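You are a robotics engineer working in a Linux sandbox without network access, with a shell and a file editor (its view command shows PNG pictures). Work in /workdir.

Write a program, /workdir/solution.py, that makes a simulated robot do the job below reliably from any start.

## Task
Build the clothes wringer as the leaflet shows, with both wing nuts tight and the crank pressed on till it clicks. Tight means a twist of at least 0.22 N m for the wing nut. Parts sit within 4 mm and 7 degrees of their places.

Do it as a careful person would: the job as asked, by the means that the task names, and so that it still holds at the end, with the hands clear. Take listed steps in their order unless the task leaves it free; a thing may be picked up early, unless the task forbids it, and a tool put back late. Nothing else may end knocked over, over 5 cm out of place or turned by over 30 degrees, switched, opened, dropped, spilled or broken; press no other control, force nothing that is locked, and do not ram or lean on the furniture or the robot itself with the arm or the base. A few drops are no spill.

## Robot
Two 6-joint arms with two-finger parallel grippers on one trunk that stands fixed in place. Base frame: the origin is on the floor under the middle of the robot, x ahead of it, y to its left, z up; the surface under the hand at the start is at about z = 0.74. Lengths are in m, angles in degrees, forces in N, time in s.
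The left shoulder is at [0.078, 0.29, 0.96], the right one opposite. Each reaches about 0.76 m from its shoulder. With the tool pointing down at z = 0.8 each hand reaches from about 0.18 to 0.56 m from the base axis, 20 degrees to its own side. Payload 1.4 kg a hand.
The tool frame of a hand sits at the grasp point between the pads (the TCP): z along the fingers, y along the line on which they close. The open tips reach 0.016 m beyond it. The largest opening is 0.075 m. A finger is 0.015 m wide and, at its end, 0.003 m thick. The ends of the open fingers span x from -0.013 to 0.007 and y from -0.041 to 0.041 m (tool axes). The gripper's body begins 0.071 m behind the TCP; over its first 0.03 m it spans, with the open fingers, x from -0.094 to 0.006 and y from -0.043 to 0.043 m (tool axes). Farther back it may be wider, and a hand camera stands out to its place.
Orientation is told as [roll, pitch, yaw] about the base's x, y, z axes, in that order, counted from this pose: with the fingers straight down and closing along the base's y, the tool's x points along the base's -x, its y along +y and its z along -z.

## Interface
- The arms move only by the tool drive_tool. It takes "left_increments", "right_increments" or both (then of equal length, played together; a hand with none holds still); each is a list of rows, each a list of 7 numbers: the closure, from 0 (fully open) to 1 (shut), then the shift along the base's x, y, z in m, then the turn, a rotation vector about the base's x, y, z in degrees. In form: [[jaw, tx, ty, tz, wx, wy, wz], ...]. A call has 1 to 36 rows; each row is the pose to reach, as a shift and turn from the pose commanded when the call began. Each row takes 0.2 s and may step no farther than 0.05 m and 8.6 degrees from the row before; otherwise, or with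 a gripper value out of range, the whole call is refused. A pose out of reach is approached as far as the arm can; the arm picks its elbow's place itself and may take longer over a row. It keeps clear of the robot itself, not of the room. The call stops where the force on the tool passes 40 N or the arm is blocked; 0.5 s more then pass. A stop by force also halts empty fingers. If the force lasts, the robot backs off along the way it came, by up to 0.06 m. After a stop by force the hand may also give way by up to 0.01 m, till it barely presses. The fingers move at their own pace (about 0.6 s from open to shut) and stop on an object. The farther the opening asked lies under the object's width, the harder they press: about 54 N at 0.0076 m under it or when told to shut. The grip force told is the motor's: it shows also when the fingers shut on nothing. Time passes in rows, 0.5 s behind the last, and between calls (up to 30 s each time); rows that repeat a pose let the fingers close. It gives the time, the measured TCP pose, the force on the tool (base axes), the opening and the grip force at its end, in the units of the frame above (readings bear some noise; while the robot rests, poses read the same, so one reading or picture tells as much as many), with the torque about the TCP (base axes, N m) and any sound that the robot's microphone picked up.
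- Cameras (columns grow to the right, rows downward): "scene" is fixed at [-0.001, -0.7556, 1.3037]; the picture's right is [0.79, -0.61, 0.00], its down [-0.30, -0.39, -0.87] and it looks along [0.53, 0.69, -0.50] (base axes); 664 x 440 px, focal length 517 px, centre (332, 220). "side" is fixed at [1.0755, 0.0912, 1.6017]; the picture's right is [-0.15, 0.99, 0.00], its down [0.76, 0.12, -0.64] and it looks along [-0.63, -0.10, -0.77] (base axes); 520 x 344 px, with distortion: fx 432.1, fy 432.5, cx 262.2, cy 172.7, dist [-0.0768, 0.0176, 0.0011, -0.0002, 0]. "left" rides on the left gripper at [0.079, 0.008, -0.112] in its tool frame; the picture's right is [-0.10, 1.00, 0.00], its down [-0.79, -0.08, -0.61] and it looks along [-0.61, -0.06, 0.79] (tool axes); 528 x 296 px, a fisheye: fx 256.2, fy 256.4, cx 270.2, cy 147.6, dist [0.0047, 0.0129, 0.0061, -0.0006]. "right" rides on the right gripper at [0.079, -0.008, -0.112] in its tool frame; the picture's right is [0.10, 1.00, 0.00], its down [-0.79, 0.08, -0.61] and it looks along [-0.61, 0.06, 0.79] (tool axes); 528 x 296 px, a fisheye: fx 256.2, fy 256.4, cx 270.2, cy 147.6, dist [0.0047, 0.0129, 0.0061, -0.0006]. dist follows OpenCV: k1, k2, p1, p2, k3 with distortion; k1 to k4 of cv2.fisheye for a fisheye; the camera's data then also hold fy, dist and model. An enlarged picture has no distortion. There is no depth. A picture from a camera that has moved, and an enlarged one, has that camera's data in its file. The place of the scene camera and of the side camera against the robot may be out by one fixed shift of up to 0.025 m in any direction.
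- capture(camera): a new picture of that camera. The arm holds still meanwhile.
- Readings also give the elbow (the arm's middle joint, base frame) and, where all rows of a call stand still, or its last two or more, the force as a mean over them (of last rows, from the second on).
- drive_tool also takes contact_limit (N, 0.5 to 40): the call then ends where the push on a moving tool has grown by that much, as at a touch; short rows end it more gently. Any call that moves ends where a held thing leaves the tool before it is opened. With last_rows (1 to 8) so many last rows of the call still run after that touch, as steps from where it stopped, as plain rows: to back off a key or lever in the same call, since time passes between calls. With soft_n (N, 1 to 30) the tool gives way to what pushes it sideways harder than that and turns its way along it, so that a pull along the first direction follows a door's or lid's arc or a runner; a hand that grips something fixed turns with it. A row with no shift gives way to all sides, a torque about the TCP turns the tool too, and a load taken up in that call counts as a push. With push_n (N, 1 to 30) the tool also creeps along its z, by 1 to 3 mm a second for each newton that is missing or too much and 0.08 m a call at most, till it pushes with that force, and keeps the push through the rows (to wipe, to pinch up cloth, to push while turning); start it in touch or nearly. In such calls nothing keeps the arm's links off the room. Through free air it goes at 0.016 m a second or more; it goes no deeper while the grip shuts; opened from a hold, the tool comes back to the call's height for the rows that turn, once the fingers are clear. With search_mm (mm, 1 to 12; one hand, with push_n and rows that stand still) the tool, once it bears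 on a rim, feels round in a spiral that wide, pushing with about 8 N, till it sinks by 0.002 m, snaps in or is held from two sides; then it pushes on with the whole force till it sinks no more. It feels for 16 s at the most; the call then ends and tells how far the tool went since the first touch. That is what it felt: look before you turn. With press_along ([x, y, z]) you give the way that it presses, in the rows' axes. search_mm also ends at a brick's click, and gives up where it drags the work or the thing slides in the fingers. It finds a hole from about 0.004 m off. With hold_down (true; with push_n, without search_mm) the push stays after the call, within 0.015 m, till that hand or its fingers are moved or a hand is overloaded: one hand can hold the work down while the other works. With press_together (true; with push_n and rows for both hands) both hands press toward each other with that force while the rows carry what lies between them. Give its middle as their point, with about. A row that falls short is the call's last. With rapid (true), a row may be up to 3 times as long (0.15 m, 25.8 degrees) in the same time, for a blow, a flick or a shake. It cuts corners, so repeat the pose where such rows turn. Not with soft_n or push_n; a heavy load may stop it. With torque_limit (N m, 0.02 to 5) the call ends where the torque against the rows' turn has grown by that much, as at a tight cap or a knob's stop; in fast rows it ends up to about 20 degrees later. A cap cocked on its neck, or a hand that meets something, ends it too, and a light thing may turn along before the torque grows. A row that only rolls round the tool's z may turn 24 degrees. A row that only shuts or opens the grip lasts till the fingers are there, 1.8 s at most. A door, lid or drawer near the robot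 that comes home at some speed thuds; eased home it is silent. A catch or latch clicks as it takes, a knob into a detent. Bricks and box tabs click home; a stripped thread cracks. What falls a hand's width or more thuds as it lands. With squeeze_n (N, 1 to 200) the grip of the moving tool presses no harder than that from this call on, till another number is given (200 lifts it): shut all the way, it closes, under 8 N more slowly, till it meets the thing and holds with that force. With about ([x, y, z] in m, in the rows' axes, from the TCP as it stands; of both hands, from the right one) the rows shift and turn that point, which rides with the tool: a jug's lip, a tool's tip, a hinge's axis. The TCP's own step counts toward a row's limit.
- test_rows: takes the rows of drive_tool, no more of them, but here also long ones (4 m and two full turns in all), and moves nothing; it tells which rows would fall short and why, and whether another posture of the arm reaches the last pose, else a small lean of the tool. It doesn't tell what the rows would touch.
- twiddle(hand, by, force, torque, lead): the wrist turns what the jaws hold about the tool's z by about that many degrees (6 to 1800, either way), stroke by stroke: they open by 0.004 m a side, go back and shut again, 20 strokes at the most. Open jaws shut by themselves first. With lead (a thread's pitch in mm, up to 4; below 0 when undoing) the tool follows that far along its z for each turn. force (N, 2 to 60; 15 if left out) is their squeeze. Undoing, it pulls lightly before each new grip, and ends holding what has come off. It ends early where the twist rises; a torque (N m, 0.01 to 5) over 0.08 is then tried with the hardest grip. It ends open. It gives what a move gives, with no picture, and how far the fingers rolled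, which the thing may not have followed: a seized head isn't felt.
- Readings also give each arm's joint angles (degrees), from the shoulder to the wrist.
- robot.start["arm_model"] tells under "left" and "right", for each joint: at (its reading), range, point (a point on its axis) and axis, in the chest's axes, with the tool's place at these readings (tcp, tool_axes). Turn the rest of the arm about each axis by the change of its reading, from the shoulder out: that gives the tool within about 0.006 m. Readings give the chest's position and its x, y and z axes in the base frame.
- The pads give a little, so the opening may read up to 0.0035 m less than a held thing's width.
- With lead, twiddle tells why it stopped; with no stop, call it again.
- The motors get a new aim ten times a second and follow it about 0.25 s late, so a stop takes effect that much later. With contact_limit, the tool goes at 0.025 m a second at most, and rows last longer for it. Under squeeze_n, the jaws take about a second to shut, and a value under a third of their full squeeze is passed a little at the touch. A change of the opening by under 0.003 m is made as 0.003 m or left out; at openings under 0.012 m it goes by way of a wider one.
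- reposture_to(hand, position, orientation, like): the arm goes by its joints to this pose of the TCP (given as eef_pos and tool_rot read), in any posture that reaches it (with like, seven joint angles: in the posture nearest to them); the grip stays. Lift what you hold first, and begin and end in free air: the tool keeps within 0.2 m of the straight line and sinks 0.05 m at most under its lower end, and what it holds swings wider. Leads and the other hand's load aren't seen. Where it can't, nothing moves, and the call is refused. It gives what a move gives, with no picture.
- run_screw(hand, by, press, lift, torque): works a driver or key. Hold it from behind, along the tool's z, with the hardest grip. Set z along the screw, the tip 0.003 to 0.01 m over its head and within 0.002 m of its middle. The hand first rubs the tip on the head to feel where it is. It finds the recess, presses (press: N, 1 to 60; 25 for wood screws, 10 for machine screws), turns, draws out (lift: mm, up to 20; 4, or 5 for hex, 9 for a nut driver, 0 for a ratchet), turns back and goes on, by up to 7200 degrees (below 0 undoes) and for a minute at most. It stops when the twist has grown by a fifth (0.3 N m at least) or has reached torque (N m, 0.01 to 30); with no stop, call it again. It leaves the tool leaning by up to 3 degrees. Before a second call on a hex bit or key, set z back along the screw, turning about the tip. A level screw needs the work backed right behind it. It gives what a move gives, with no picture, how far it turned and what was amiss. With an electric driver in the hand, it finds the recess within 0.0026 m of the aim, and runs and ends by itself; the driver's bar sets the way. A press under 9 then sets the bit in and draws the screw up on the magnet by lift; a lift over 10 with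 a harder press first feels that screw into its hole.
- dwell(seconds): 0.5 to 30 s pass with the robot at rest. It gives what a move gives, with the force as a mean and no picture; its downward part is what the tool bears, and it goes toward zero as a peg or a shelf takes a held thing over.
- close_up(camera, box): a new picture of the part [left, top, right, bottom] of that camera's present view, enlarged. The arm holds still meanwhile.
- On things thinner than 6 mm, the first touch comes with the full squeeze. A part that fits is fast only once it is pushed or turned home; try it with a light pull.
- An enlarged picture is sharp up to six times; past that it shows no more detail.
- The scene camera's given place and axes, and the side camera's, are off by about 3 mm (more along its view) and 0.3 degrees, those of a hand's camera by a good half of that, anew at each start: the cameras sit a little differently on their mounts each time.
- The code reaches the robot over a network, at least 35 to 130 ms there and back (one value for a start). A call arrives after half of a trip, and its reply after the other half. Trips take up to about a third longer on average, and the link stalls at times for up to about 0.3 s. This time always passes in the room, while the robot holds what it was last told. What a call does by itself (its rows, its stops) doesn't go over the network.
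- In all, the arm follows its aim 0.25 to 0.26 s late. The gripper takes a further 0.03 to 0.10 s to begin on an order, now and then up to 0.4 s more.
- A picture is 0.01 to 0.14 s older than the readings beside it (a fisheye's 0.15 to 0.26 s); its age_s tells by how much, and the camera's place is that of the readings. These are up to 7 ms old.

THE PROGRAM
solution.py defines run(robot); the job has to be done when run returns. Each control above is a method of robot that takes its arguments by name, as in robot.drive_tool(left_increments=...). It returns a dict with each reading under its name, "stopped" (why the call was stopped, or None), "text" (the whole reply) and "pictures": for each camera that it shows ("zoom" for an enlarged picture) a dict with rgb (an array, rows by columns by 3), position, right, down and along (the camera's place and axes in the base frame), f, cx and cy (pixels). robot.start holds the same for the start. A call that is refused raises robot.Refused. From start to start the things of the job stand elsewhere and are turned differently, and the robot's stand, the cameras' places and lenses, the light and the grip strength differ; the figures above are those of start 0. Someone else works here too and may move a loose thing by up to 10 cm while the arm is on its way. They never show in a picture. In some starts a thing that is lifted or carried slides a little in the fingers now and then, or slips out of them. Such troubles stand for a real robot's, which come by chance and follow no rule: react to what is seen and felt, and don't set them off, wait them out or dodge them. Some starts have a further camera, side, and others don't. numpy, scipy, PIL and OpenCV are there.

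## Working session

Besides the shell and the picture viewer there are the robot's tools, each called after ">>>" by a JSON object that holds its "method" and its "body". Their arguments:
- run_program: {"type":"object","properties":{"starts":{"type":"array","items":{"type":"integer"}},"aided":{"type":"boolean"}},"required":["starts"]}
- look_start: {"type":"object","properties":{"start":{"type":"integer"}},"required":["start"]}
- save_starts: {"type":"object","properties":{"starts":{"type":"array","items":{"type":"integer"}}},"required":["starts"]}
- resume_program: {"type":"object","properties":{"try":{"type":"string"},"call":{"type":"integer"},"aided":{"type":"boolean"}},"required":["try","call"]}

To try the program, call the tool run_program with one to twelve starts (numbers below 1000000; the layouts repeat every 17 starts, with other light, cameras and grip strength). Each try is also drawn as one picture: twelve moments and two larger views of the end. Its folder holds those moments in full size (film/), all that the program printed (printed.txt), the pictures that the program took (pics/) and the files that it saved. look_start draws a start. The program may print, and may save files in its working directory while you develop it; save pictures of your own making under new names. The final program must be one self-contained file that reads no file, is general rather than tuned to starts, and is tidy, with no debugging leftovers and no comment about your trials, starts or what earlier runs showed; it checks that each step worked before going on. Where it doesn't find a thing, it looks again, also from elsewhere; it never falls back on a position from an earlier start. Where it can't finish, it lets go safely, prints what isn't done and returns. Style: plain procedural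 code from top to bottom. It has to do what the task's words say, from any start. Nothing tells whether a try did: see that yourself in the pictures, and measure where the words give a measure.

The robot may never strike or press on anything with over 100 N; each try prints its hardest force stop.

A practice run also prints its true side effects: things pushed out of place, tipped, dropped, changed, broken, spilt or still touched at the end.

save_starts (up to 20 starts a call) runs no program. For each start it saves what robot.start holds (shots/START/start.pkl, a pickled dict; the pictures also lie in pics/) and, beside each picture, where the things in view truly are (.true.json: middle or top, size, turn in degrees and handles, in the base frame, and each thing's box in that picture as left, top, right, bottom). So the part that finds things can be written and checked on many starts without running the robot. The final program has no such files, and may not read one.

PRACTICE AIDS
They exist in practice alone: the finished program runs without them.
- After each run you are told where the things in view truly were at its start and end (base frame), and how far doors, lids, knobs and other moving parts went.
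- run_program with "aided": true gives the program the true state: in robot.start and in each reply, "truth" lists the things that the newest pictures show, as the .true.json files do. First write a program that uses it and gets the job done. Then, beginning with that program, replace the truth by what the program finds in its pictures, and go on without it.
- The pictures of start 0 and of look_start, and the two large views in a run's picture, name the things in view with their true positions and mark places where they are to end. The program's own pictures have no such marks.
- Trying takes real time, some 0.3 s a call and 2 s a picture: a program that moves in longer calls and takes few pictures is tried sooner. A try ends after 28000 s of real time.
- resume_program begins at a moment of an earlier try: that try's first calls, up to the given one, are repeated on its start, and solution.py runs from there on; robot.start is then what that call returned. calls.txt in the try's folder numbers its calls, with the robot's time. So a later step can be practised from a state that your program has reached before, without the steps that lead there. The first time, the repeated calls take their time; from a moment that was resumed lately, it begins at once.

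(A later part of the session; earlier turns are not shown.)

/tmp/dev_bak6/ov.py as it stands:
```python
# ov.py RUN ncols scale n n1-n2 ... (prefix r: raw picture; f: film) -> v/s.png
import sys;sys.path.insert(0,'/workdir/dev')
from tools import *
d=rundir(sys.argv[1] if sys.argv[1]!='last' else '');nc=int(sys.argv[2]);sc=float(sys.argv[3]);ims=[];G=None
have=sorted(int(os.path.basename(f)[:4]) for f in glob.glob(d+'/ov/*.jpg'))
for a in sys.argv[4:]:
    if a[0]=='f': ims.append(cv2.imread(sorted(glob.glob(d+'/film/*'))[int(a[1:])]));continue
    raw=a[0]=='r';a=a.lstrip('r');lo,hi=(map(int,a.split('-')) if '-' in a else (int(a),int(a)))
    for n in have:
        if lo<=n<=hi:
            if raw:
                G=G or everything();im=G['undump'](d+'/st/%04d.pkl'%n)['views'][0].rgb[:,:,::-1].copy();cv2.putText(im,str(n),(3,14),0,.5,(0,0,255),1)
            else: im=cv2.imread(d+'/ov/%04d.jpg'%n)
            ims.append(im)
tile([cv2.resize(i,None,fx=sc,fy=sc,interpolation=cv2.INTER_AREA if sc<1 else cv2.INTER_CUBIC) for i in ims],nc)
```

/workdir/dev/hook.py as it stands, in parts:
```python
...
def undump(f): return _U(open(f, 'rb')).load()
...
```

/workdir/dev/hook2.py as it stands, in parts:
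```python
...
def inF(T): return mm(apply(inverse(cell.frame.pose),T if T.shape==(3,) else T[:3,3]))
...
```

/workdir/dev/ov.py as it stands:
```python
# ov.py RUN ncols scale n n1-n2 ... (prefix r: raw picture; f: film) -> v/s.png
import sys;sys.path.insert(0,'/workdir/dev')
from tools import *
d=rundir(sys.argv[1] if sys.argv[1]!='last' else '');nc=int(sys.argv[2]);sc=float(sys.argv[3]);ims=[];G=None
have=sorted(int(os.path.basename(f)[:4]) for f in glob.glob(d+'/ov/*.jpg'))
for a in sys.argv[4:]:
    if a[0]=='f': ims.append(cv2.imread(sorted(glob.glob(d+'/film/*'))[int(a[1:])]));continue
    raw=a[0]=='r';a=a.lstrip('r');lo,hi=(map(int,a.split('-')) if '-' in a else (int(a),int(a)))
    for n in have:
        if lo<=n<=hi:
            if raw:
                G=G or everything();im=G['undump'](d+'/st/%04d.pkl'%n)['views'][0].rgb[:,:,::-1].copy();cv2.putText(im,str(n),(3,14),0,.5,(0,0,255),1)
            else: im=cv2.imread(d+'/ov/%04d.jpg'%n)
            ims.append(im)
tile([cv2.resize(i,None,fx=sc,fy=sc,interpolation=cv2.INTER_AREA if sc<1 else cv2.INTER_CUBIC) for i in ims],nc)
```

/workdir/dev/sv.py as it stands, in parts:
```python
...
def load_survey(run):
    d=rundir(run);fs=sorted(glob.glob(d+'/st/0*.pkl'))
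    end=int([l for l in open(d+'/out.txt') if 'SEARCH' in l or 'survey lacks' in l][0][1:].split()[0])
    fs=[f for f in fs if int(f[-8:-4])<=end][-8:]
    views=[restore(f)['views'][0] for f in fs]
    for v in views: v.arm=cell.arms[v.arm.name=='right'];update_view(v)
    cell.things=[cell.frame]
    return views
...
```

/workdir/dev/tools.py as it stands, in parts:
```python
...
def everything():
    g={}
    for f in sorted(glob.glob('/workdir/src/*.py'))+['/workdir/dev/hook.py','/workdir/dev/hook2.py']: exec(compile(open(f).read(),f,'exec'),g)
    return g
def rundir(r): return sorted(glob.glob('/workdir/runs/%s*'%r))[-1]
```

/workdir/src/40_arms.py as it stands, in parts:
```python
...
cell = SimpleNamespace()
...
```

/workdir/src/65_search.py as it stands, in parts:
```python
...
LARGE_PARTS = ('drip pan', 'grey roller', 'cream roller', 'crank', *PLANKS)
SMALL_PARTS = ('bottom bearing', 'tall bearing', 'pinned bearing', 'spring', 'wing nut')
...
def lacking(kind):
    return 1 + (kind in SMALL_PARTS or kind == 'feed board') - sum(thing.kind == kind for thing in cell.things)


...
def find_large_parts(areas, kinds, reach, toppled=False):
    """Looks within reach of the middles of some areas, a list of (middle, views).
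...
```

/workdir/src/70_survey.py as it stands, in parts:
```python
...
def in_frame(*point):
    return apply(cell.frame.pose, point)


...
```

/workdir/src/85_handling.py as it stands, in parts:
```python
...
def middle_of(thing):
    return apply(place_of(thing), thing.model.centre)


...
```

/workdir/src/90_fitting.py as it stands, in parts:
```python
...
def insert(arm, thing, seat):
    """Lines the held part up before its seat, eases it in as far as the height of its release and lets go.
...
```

```bash
cd /workdir; cat > /tmp/a.py <<'E'
import sys;sys.path.insert(0,'/workdir/dev')
from tools import *
g=everything();globals().update(g)
for run in ('042_start36','042_start37'):
  last=None
  for f in sorted(glob.glob(rundir(run)+'/st/0*.pkl')):
    n=int(f[-8:-4])
    if 34<n<760:
        d=undump(f);vars(cell).update(d['cell'])
        k=([x for x in SMALL_PARTS+LARGE_PARTS if lacking(x)],[np.round(inF(middle_of(t)),-1).tolist() for t in cell.things if t.kind=='spring' and t.holder is None])
        if k!=last: print(run,n,k)
        last=k
E
python3 /tmp/a.py; python3 dev/se.py 042_start37 36 46
```

```text
042_start36 38 (['cream roller'], [[-180.0, -30.0, 20.0], [-220.0, -30.0, 20.0]])
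042_start36 47 (['spring', 'cream roller'], [[-220.0, -30.0, 20.0]])
042_start36 83 (['spring'], [[-220.0, -30.0, 20.0]])
042_start36 359 (['spring'], [[-210.0, -40.0, 20.0]])
042_start36 363 (['spring'], [[-220.0, -40.0, 20.0]])
042_start36 445 (['spring'], [[-220.0, -30.0, 20.0]])
042_start36 466 (['spring'], [[-220.0, -40.0, 20.0]])
042_start36 475 (['spring'], [[-220.0, -30.0, 20.0]])
042_start36 526 ([], [[-220.0, -30.0, 20.0], [-180.0, -40.0, 20.0]])
042_start36 533 ([], [[-180.0, -40.0, 20.0]])
042_start36 561 ([], [])
042_start36 661 (['wing nut'], [])
042_start36 670 ([], [])
042_start36 683 (['wing nut'], [])
042_start36 692 ([], [])
042_start36 702 (['wing nut'], [])
042_start36 709 ([], [])
042_start36 721 (['wing nut'], [])
042_start36 728 ([], [])
042_start36 739 (['wing nut'], [])
042_start36 747 ([], [])
042_start36 752 (['wing nut'], [])
042_start37 37 (['cream roller'], [[-180.0, 10.0, 20.0], [-200.0, 70.0, 20.0]])
042_start37 58 (['spring', 'cream roller'], [[-200.0, 70.0, 20.0]])
042_start37 81 (['spring'], [[-200.0, 70.0, 20.0]])
042_start37 83 (['spring'], [[-200.0, 80.0, 20.0]])
042_start37 230 (['spring'], [[-200.0, 70.0, 20.0]])
042_start37 391 (['spring'], [[-200.0, 80.0, 20.0]])
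042_start37 392 (['spring'], [[-200.0, 70.0, 20.0]])
042_start37 397 (['spring'], [[-200.0, 80.0, 20.0]])
042_start37 398 (['spring'], [[-200.0, 70.0, 20.0]])
042_start37 428 (['spring'], [[-210.0, 70.0, 20.0]])
042_start37 499 (['spring'], [[-200.0, 70.0, 20.0]])
042_start37 736 ([], [[-200.0, 70.0, 20.0], [-160.0, 0.0, 20.0]])
042_start37 744 ([], [[-160.0, 0.0, 20.0]])
0037 [-118.9   40.3   19.8] ['cream roller']
     cream roller e-23 s0.76 n2 [-126.8  207.5   23.5] -91
     cream roller e-28 s0.76 n2 [-127.   207.5   22. ] -91
0042 [-179.9   25.9   19.8] ['cream roller']
```

View /workdir/v/s.png

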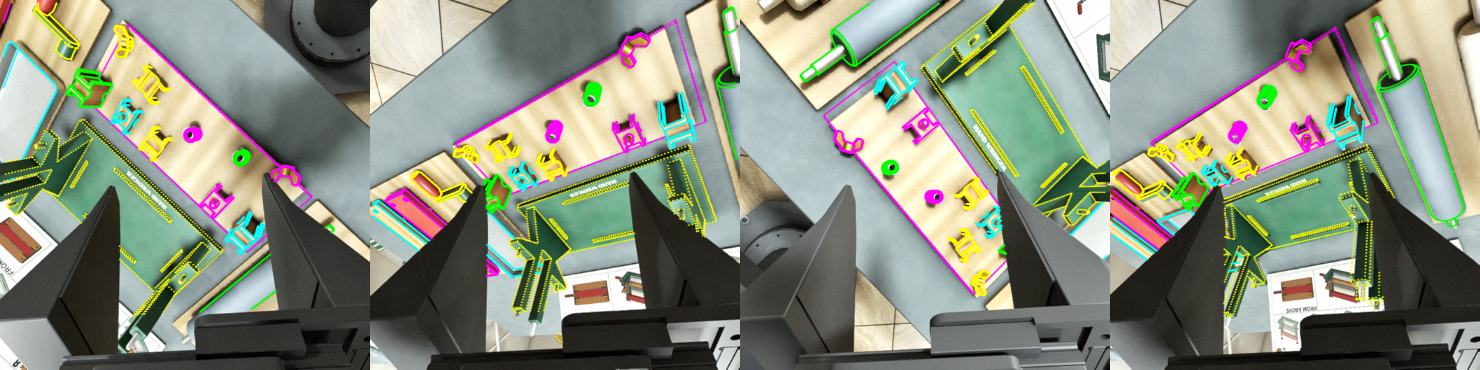

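```bash
cd /workdir; export OMP_NUM_THREADS=1 OPENBLAS_NUM_THREADS=1; cat > dev/sl.py <<'E'
# sl.py RUN.. : replay the survey's large part finding on the left; prints roller finds
import sys;sys.path.insert(0,'/workdir/dev')
from sv import *
pair=g['with_rollers_paired'];tint=g['tint_seen']
for run in sys.argv[1:]:
    views=load_survey(run);beside=[views[0:2],views[4:6]]
    got=[]
    g['with_rollers_paired']=lambda finds:(got.extend(finds),pair(finds))[1]
    find_large_parts([(in_frame(-0.07, 0.32, 0), beside[0])], ['grey roller','cream roller'], 0.17)
    out=[]
    for y in (215,295):
        for k in ('grey roller','cream roller'):
            near=sorted([f for f in got if f.kind==k and abs(inF(f.middle)[1]-y)<25],key=lambda f:-f.evidence)
            if near:
                f=near[0];out.append(f'{k[0]}@{y} e{f.evidence:.0f} s{f.score:.2f} n{f.sightings} t{[round(tint(v,k,f.place,[])) for v in beside[0]]}')
    print(run,[k for k in ('grey roller','cream roller') if lacking(k)],' | '.join(out))
E
python3 dev/sl.py 042_start3{4,5,6,7,8} 041_start1{7,8,9} > /tmp/o1 2>&1 & python3 dev/sl.py 042_start39 042_start4{0,1,2,3} 041_start2{3,5,6} > /tmp/o2 2>&1; wait; cat /tmp/o1 /tmp/o2 | cut -c1-230; python3 dev/ov.py 042_start37 2 1 r17-21
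```

```text
042_start34 [] g@215 e96 s0.71 n2 t[14, 17] | c@215 e3 s0.69 n2 t[-31, -20] | g@295 e47 s0.67 n2 t[-2, -16] | c@295 e95 s0.68 n2 t[12, 18]
042_start35 [] g@215 e103 s0.67 n2 t[22, 11] | c@215 e29 s0.65 n2 t[-23, -5] | g@295 e16 s0.61 n2 t[-10, -32] | c@295 e90 s0.68 n2 t[16, 14]
042_start36 ['cream roller'] g@215 e114 s0.73 n2 t[12, 20] | c@215 e14 s0.72 n2 t[-35, -24] | g@295 e102 s0.64 n2 t[24, 24] | c@295 e21 s0.63 n2 t[-20, -13]
042_start37 ['cream roller'] g@215 e104 s0.72 n2 t[11, 17] | c@215 e3 s0.71 n2 t[-34, -23] | g@295 e97 s0.63 n2 t[23, 15] | c@295 e45 s0.67 n2 t[-12, -4]
042_start38 [] g@215 e91 s0.68 n2 t[17, 4] | c@215 e43 s0.68 n2 t[-20, -2] | g@295 e4 s0.70 n2 t[-29, -42] | c@295 e96 s0.74 n2 t[19, 1]
041_start17 [] g@215 e119 s0.74 n2 t[22, 15] | c@215 e50 s0.73 n2 t[-20, -3] | g@295 e-11 s0.67 n2 t[-30, -46] | c@295 e85 s0.68 n2 t[18, 2]
041_start18 [] g@215 e109 s0.68 n2 t[20, 19] | c@215 e30 s0.68 n2 t[-27, -7] | g@295 e39 s0.66 n2 t[-6, -22] | c@295 e120 s0.72 n2 t[18, 26]
041_start19 [] g@215 e118 s0.69 n2 t[21, 19] | c@215 e31 s0.70 n2 t[-21, -17] | g@295 e55 s0.64 n2 t[8, -9] | c@295 e78 s0.68 n2 t[3, 17]
042_start39 [] g@215 e97 s0.68 n2 t[15, 11] | c@215 e21 s0.69 n2 t[-32, -12] | g@295 e32 s0.68 n2 t[-6, -29] | c@295 e97 s0.71 n2 t[15, 12]
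042_start40 [] g@215 e104 s0.65 n2 t[23, 25] | c@215 e12 s0.62 n2 t[-15, -19] | g@295 e17 s0.64 n2 t[-18, -22] | c@295 e114 s0.67 n2 t[28, 25]
042_start41 [] g@215 e112 s0.71 n2 t[24, 15] | c@215 e37 s0.70 n2 t[-19, -2] | g@295 e56 s0.75 n2 t[-1, -17] | c@295 e109 s0.75 n2 t[13, 20]
042_start42 [] g@215 e107 s0.71 n2 t[18, 8] | c@215 e34 s0.71 n2 t[-26, -8] | g@295 e32 s0.70 n2 t[-11, -32] | c@295 e109 s0.74 n2 t[19, 12]
042_start43 [] g@215 e93 s0.70 n2 t[13, 17] | c@215 e-7 s0.68 n2 t[-29, -30] | g@295 e94 s0.69 n2 t[16, 5] | c@295 e75 s0.71 n2 t[-5, 7]
041_start23 [] g@215 e105 s0.73 n2 t[15, 19] | c@215 e22 s0.69 n2 t[-20, -19] | g@295 e56 s0.77 n2 t[-16, -11] | c@295 e126 s0.77 n2 t[23, 20]
041_start25 [] g@215 e102 s0.69 n2 t[20, 5] | c@215 e55 s0.69 n2 t[-13, 5] | g@295 e17 s0.70 n2 t[-23, -34] | c@295 e112 s0.74 n2 t[23, 11]
041_start26 [] g@215 e85 s0.69 n2 t[13, 12] | c@215 e17 s0.68 n2 t[-16, -16] | g@295 e25 s0.74 n2 t[-24, -26] | c@295 e106 s0.74 n2 t[14, 15]
```

View /workdir/v/s.png

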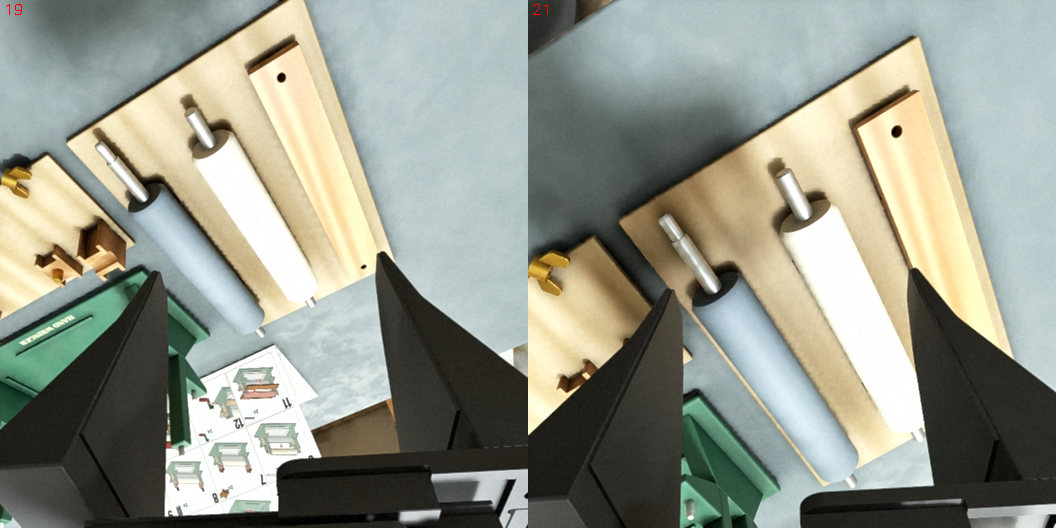

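```bash
cd /workdir; ls; wc -l src/*.py
```

```text
ck
dev
pics
runs
shots
solution.py
src
start0
v
   203 src/10_geometry.py
   156 src/20_models.py
   201 src/30_vision.py
   204 src/40_arms.py
   266 src/50_motion.py
   169 src/60_sight.py
   233 src/65_search.py
   137 src/70_survey.py
   290 src/75_grips.py
    45 src/80_seats.py
   220 src/85_handling.py
   104 src/88_nuts.py
    83 src/89_crank.py
   207 src/90_fitting.py
    89 src/95_job.py
  2607 total
```

```bash
cd /workdir; cat src/00* src/10* src/20* 2>/dev/null
```

```text
"""Builds the clothes wringer of the leaflet with both arms.

Every part has a solid model. The models are fitted to the edges in the cameras' pictures, which gives the
poses of the parts and, from the frame, the true poses of the hands. Grips are chosen by reach and clearance.
Lengths are in m (the models' drawings in mm), angles in degrees, poses are 4 x 4 matrices in the base frame.
"""
from functools import cache
from types import SimpleNamespace

import cv2
import numpy as np
from scipy.ndimage import minimum_filter1d
from scipy.spatial import ConvexHull
from scipy.spatial.transform import Rotation

MM = 0.001
X, Y, Z = np.eye(3)


# ---------------------------------------------------------------- poses

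def pose(position=(0, 0, 0), rotation=np.eye(3)):
    """One pose, or many from many positions or rotations."""
    matrix = np.zeros(np.broadcast_shapes(np.shape(position)[:-1], rotation.shape[:-2]) + (4, 4))
    matrix[..., :3, :3], matrix[..., :3, 3], matrix[..., 3, 3] = rotation, position, 1
    return matrix


def rot(axis, degrees=1.0):
    return Rotation.from_rotvec(np.radians(degrees)[..., None] * np.asarray(axis, float)).as_matrix()


def turn(axis, degrees=1.0):
    return pose(rotation=rot(axis, degrees))


def inverse(matrix):
    return np.linalg.inv(matrix)


def apply(matrix, points):
    """Carries a point or a list of points by a pose, or a list of points by each of many poses."""
    shift = matrix[:3, 3] if matrix.ndim == 2 else matrix[:, None, :3, 3]
    return np.asarray(points) @ np.swapaxes(matrix[..., :3, :3], -1, -2) + shift


def unit(vectors):
    return vectors / (np.linalg.norm(vectors, axis=-1, keepdims=True) + 1e-12)


def shifted(matrix, shift):
    return pose(shift) @ matrix


def difference(target, start):
    """The shift and the rotation vector (degrees) that lead from start to target, in base axes."""
    spin = Rotation.from_matrix(target[:3, :3] @ start[:3, :3].T).as_rotvec(degrees=True)
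    return target[:3, 3] - start[:3, 3], spin


def moved(start, shift, spin):
    return pose(start[..., :3, 3] + shift, rot(spin) @ start[..., :3, :3])


def about(place, motion):
    """A motion given in the axes of a pose, as a motion in the base frame."""
    return place @ motion @ inverse(place)


def gap(first, second):
    shift, spin = difference(first, second)
    return np.linalg.norm(shift), np.linalg.norm(spin)


def blend(start, target, share):
    shift, spin = difference(target, start)
    return moved(start, share * shift, share * spin)


# ---------------------------------------------------------------- solid models

def prism(outline, low, high, axis=2):
    """Corners of a convex outline drawn out along an axis."""
    return np.array([np.insert(np.array(point, float), axis, end) for point in outline for end in (low, high)])


def block(x, y, z):
    return np.array([(a, b, c) for a in x for b in y for c in z], float)


def lathe(profile, centre=(0, 0), axis=2, sides=20):
    """Corners of a convex turned shape; the profile lists (place along the axis, radius)."""
    angles = np.arange(sides) * 2 * np.pi / sides
    return np.array([np.insert(centre + radius * np.array([np.cos(a), np.sin(a)]), axis, place)
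                     for place, radius in profile for a in angles])


def depth_in(planes, points):
    """How far points lie outside a convex solid (negative inside)."""
    return (points @ planes[:, :3].T + planes[:, 3]).max(axis=-1)


def make_model(shapes, spacing=1.5, marks=(), above=-np.inf):
    """A union of convex shapes with points sampled on their edges above a height. Marks add edges but no matter."""
    hulls = [ConvexHull(shape * MM) for shape in list(shapes) + list(marks)]
    solids = [np.unique(np.round(np.vstack([hull.equations, np.c_[np.eye(3), -hull.max_bound], np.c_[-np.eye(3), hull.min_bound]]), 6), axis=0)
              for hull in hulls[:len(shapes)]]
    rows = []
    for index, hull in enumerate(hulls):
        samples = []
        for face, neighbours in enumerate(hull.neighbors):
            for corner, other in enumerate(neighbours):
                first, second = hull.equations[face, :3], hull.equations[other, :3]
                if other < face or first @ second > 0.9995:
                    continue
                a, b = hull.points[np.delete(hull.simplices[face], corner)]
                length = np.linalg.norm(b - a)
                count = max(1, round(length / (spacing * MM)))
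                for share in (np.arange(count) + 0.5) / count:
                    samples.append([*(a + share * (b - a)), *(b - a) / length, *first, *second, length / count])
        samples = np.array(samples)
        points, first, second = samples[:, :3], samples[:, 6:9], samples[:, 9:12]
        sharp = (first * second).sum(1) < 0.85
        covered = np.zeros((3, len(points)), bool)
        for probe, way in enumerate((first + second, first - second, second - first)):
            for planes in solids[:index] + solids[index + 1:] if index < len(solids) else ():
                covered[probe] |= depth_in(planes, points + 0.3 * MM * unit(way)) < 0
        keep = np.where(sharp, covered.sum(0) % 2 == 0, ~covered[0])
        rows.append(np.column_stack([samples, sharp, (points[:, 2] > above * MM) | (index >= len(solids))])[keep])
    rows = np.vstack(rows)
    corners = [hull.points[hull.vertices] for hull in hulls[:len(shapes)]]
    middles = np.array([(c.min(0) + c.max(0)) / 2 for c in corners])
    everything = np.vstack(corners)
    outline = np.vstack([everything, rows[:, :3]])
    outline = outline[np.unique(np.round(outline / (2 * spacing * MM)), axis=0, return_index=True)[1]]
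    rows = rows[rows[:, 14] > 0]
    return SimpleNamespace(
        points=rows[:, :3], tangents=rows[:, 3:6], first=rows[:, 6:9], second=rows[:, 9:12],
        lengths=rows[:, 12], sharp=rows[:, 13] > 0, solids=solids, middles=middles, outline=outline, pieces=corners, holes=(),
        corners=everything[ConvexHull(everything).vertices], boxes=np.array([(c.min(0), c.max(0)) for c in corners]),
        radii=np.array([np.linalg.norm(c - m, axis=1).max() for c, m in zip(corners, middles)]),
        centre=(everything.min(0) + everything.max(0)) / 2, size=np.linalg.norm(np.ptp(everything, axis=0)) / 2)


def hidden(model, eye, points):
    """Which of the points the model hides from the eye, all in the model's frame."""
    result = np.zeros(len(points), bool)
    rays = eye - points
    lengths = (rays * rays).sum(1)
    for planes, middle, radius in zip(model.solids, model.middles, model.radii):
        share = np.clip(((middle - points) * rays).sum(1) / lengths, 0, 1)
        near = np.flatnonzero(~result & (((points + share[:, None] * rays - middle) ** 2).sum(1) < radius ** 2))
        if len(near):
            height = points[near] @ planes[:, :3].T + planes[:, 3] + 0.15 * MM
            slope = rays[near] @ planes[:, :3].T + 1e-12
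            crossing = -height / slope
            result[near] = np.where(slope < 0, crossing, 0).max(1).clip(0) < np.where(slope > 0, crossing, 1).min(1)
    return result


def screened(bodies, eye, points):
    """Which of the points any of the bodies, a list of (model, pose), hides from the eye."""
    result = np.zeros(len(points), bool)
    for model, place in bodies:
        back = inverse(place)
        result[~result] = hidden(model, apply(back, eye), apply(back, points[~result]))
    return result


def distances(model, points, cap):
    """How far points lie from the model, up to the cap, all in the model's frame."""
    flat = points.reshape(-1, 3)
    result = np.full(len(flat), cap)
    near = np.arange(len(flat))
    for axis, (low, high) in enumerate(zip(model.boxes[:, 0].min(0), model.boxes[:, 1].max(0))):
        near = near[np.abs(flat[near, axis] - (low + high) / 2) < (high - low) / 2 + cap]
    columns = flat[near].T.copy()
    for planes, (low, high) in zip(model.solids, model.boxes) if len(near) else ():
        inside = near[((columns > low[:, None] - cap) & (columns < high[:, None] + cap)).all(0)]
        if len(inside):
            result[inside] = np.minimum(result[inside], depth_in(planes, flat[inside]))
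    return result.reshape(points.shape[:-1])


def clearance(movers, places, obstacles, cap=0.012):
    """The least distance, up to the cap, between the movers at each of their places and the obstacles.

    Movers and obstacles are lists of (model, pose); the movers' poses are relative to the places.
    """
    result = np.full(len(places), cap)
    for model, offset in movers:
        poses = places @ offset
        centres = apply(poses, model.centre[None])[:, 0]
        for other, place in obstacles:
            local = apply(inverse(place), centres)[:, None]
            apart = np.maximum(other.boxes[:, 0] - local, local - other.boxes[:, 1]).clip(0)
            near = np.flatnonzero((np.linalg.norm(apart, axis=2).min(1) < model.size + cap) & (result > -2 * MM))
            for some in np.array_split(near, len(near) // 300 + 1) if len(near) else ():
                relative = inverse(place) @ poses[some]
                ours = distances(other, apply(relative, model.outline), cap).min(1)
                theirs = distances(model, apply(inverse(relative), other.outline), cap).min(1)
                result[some] = np.minimum.reduce([result[some], ours, theirs])
    return result


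# ---------------------------------------------------------------- the parts, drawn in mm

def rounded(xs, ys, radius):
    """The outline of a rectangle with rounded corners."""
    corners = ((xs[1] - radius, ys[1] - radius), (xs[0] + radius, ys[1] - radius),
               (xs[0] + radius, ys[0] + radius), (xs[1] - radius, ys[0] + radius))
    return np.array([(x + radius * np.cos(angle), y + radius * np.sin(angle)) for quarter, (x, y) in enumerate(corners)
                     for angle in (quarter + np.linspace(0, 1, 5)) * np.pi / 2])


def frame_model():
    """Origin under the middle of the base, x away from the robot, the rollers along y."""
    shapes = [block((-74.2, 74.2), (-149.5, 149.5), (1, 11.6))]
    for side in (1, -1):
        cheek = (side * 117.2, side * 134.7)
        shapes.append(prism([(-65.5, 11.6), (65.5, 11.6), (27.4, 69.3), (-27.4, 69.3)], *cheek, axis=1))
        shapes.append(block((side * 53, side * 56), (-60.5, 60.5), (11.6, 15.6)))
        shapes.append(block((-29, 29), (side * 103, side * 106), (11.6, 15.6)))
        for way in (1, -1):
            shapes.append(block((way * 14.35, way * 27), cheek, (69.3, 184.7)))
            shapes.append(prism([(way * 27, 66.3), (way * 27, 96.9), (way * 74.8, 96.9), (way * 74.8, 89.3)], *cheek, axis=1))
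            shapes.append(lathe([(96.9, 2.9), (108.5, 2.9), (111.5, 1.8)], (way * 56.5, side * 126), sides=14))
            stud = [(184.7, 2.9), (205, 2.9), (205.8, 2.3)] if side != way else [(184.7, 2.9), (193.3, 2.9), (196.3, 1.8)]
            shapes.append(lathe(stud, (way * 20.7, side * 126), sides=14))
    return make_model(shapes)


def bearing_model(height, groove_above, groove_below, extra=()):
    """Origin under the middle, the shaft's grooves along y."""
    arc = np.linspace(0, np.pi, 9)
    xs, cuts = np.r_[-12.1, -6.8 * np.cos(arc), 12.1], np.r_[0, 6.8 * np.sin(arc), 0]
    shapes = [prism([(xs[k], z) for k in (n, n + 1) for z in (groove_below * cuts[k], height - groove_above * cuts[k])],
                    -13.5, 13.5, axis=1) for n in range(len(xs) - 1)]
    shapes += [block((a * 12.1, a * 18.9), (b * 9.8, b * 13.5), (0, height)) for a in (1, -1) for b in (1, -1)]
    return make_model(shapes + list(extra), 1.0)


def roller_model(with_crank_end):
    """Origin in the middle, the axis along y, the crank's end at -y."""
    shapes = [lathe([(-110, 19.5), (-107.5, 22), (107.5, 22), (110, 19.5)], axis=1, sides=28),
              lathe([(-152.7 if with_crank_end else -142, 6.1), (142, 6.1)], axis=1)]
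    if with_crank_end:
        shapes.append(lathe([(-170, 3.5), (-167.6, 4.65), (-152.7, 4.65)], axis=1))
    return make_model(shapes)


def plank_model(width, thickness, holes):
    """Origin under the middle, the length along y."""
    marks = [lathe([(thickness - 0.1, 3.7), (thickness, 3.7)], (x, y), sides=16) for x in holes for y in (126, -126)]
    model = make_model([block((-width / 2, width / 2), (-140, 140), (0, thickness))], marks=marks)
    model.holes = block(holes, (126, -126), (thickness,)) * MM
    return model


def pan_model():
    """Origin under the middle, the length along y. It is so shiny that only the edges of its rim and its floor show."""
    ring = rounded((-50, 50), (-100, 100), 8)
    inner = ring * (49.2 / 50, 99.2 / 100)
    walls = [prism([ring[k - 1], ring[k], inner[k], inner[k - 1]], 1, 22) for k in range(len(ring))]
    return make_model(walls + [prism(ring, 0, 1)], 2.5, [prism(rounded((-48, 48), (-98, 98), 5), 3, 3.1)], above=20)


def spring_model(spin):
    """Origin under the middle, the axis along z. Its edges are those of the wire; a core hides the far side."""
    def normal(turns, around):
        angle = 2 * np.pi * turns + np.radians(spin)
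        return np.column_stack([np.cos(angle) * np.cos(around), np.sin(angle) * np.cos(around), np.sin(around)])

    def surface(turns, around):
        height = np.interp(turns, (0, 0.72, 6.28, 7), (1.1, 1.2, 29.4, 29.5))
        return MM * (7.1 * normal(turns, 0 * around) + np.outer(height, Z) + 1.2 * normal(turns, around))

    rows = []
    for arounds, along, across, length in ((np.arange(12) / 2, 0, 0.25, 1.2), (np.arange(-2, 3) / 2, 1 / 72, 0, 1.2)):
        turns, around = (grid.ravel() for grid in np.meshgrid(np.arange(0, 7, 1 / 36), arounds * np.pi / 3))
        step = along, across * np.pi / 3
        points = surface(turns, around)
        rows.append(np.column_stack([points, unit(surface(turns + step[1] / 100, around + step[0]) - points),
                                     normal(turns - step[0], around - step[1]), normal(turns + step[0], around + step[1]),
                                     np.full(len(points), length * MM)]))
    rows = np.vstack(rows)
    model = make_model([lathe([(0, 8.3), (30.6, 8.3)])], 1.0)
    model.points, model.tangents, model.first, model.second = np.split(rows[:, :12], 4, axis=1)
    model.lengths, model.sharp = rows[:, 12], np.zeros(len(rows), bool)
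    model.solids = make_model([lathe([(2.5, 5.6), (28, 5.6)])]).solids
    return model


def nut_model():
    """Origin under the hub, the axis along z, the wings along x."""
    wing = [(6.4, 2.3), (17.5, 9.2), (17.8, 12), (17.7, 19), (15.5, 20.9), (11.2, 20.5), (5.9, 9.8)]
    shapes = [prism([(way * x, z) for x, z in wing], -2, 2, axis=1) for way in (1, -1)]
    return make_model(shapes + [lathe([(0, 7.8), (11, 7.8)], sides=24)], 0.7, [lathe([(-0.05, 3.3), (11.05, 3.3)], sides=16)])


def crank_model():
    """Origin at the bottom of the socket, which opens toward +y; the arm hangs along -z."""
    plate = prism(rounded((-10.5, 10.5), (-61.5, 10.5), 5.2), -5.7, 0, axis=1)
    hub = lathe([(0, 10.7), (18.3, 10.7)], axis=1)
    handle = lathe([(-5.7, 6.3), (-15.9, 10.6), (-55.6, 10.6), (-61.5, 8)], (0, -54.5), axis=1)
    return make_model([plate, hub, handle], 1.0, [lathe([(18.2, 6.2), (18.3, 6.2)], axis=1)])


def finger_model(side):
    """In tool axes, with the pad's face at y = 0."""
    sections = [(16, 6.5, -0.3, 0, 1.9), (4, 6.8, -10.6, 0, 4.3), (-10, 7.2, -23.7, 0.6, 6.3),
                (-25, 7.6, -37, 1.4, 11.1), (-40, 8, -48.2, 2.2, 17.2), (-52, 8.4, -69.1, 2.8, 22.1),
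                (-62, 8.6, -93.7, 3.3, 22.5), (-71, 8.6, -93.7, 3.3, 22.5)]
    rings = [block((front, back), (side * inner, side * outer), (z,)) for z, front, back, inner, outer in sections]
    return make_model([np.vstack(pair) for pair in zip(rings, rings[1:])], 1.2)


def hand_model():
    """The gripper behind its fingers, in tool axes."""
    return make_model([block((-92, 7), (-44, 44), (-88, -65)), lathe([(-195, 30), (-88, 30)], (-44, 0), sides=10),
                       block((-100, -70), (-17, 17), (-122, -88))], 2.5)


def camera_model():
    """A hand's camera on its stalk, in tool axes."""
    return make_model([block((-16, 70), (-12, 12), (-126, -114)),
                       prism([(63, -121), (83, -105.5), (98, -125), (78, -140.5)], -21, 21, axis=1)], 2.5)


def stand_model():
    """The robot's platform, its mast and the feet of its arms in the base frame, with the berth that the arms give them."""
    feet = [lathe([(865, 62), (1030, 58)], (65, y), sides=8) for y in (300, -300)]
    return make_model([block((-100, 168), (-470, 470), (770, 865)), block((-100, 10), (-50, 50), (865, 1500)), *feet], 8)


FRAME = frame_model()
FINGERS = {side: finger_model(side) for side in (1, -1)}
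HAND = hand_model()
CAMERA = camera_model()
STAND = stand_model()
WRIST = make_model([block((-40, 38), (-38, 38), (-38, 110)), block((-104, -40), (-36, 36), (25, 112))], 5)
FOREARM = make_model([block((-85, 42), (-42, 42), (-35, 225))], 6)
LEAFLET = make_model([prism([(115, 0), (265, 290), (400, 290), (400, 0)], -290, 290, axis=1)], 12)
COILS = [spring_model(spin) for spin in range(0, 360, 30)]
WEIGHTS = {'grey roller': 5.4, 'cream roller': 5.0, 'bridge': 1.3, 'feed board': 0.8, 'drip pan': 1.0, 'crank': 0.8}
MODELS = {
    'drip pan': pan_model(),
    'bottom bearing': bearing_model(20, 1, 0),
    'tall bearing': bearing_model(45, 1, 1),
    'pinned bearing': bearing_model(18, 0, 1, [lathe([(18, 5), (28.8, 5), (32, 3.6)])]),
    'grey roller': roller_model(True),
    'cream roller': roller_model(False),
    'spring': COILS[0],
    'bridge': plank_model(56, 12, (20.7, -20.7)),
    'feed board': plank_model(46, 10, (0,)),
    'wing nut': nut_model(),
    'crank': crank_model(),
    'parts board': make_model([block((-60, 60), (-166, 166), (0, 8))], 2.5),
}
```

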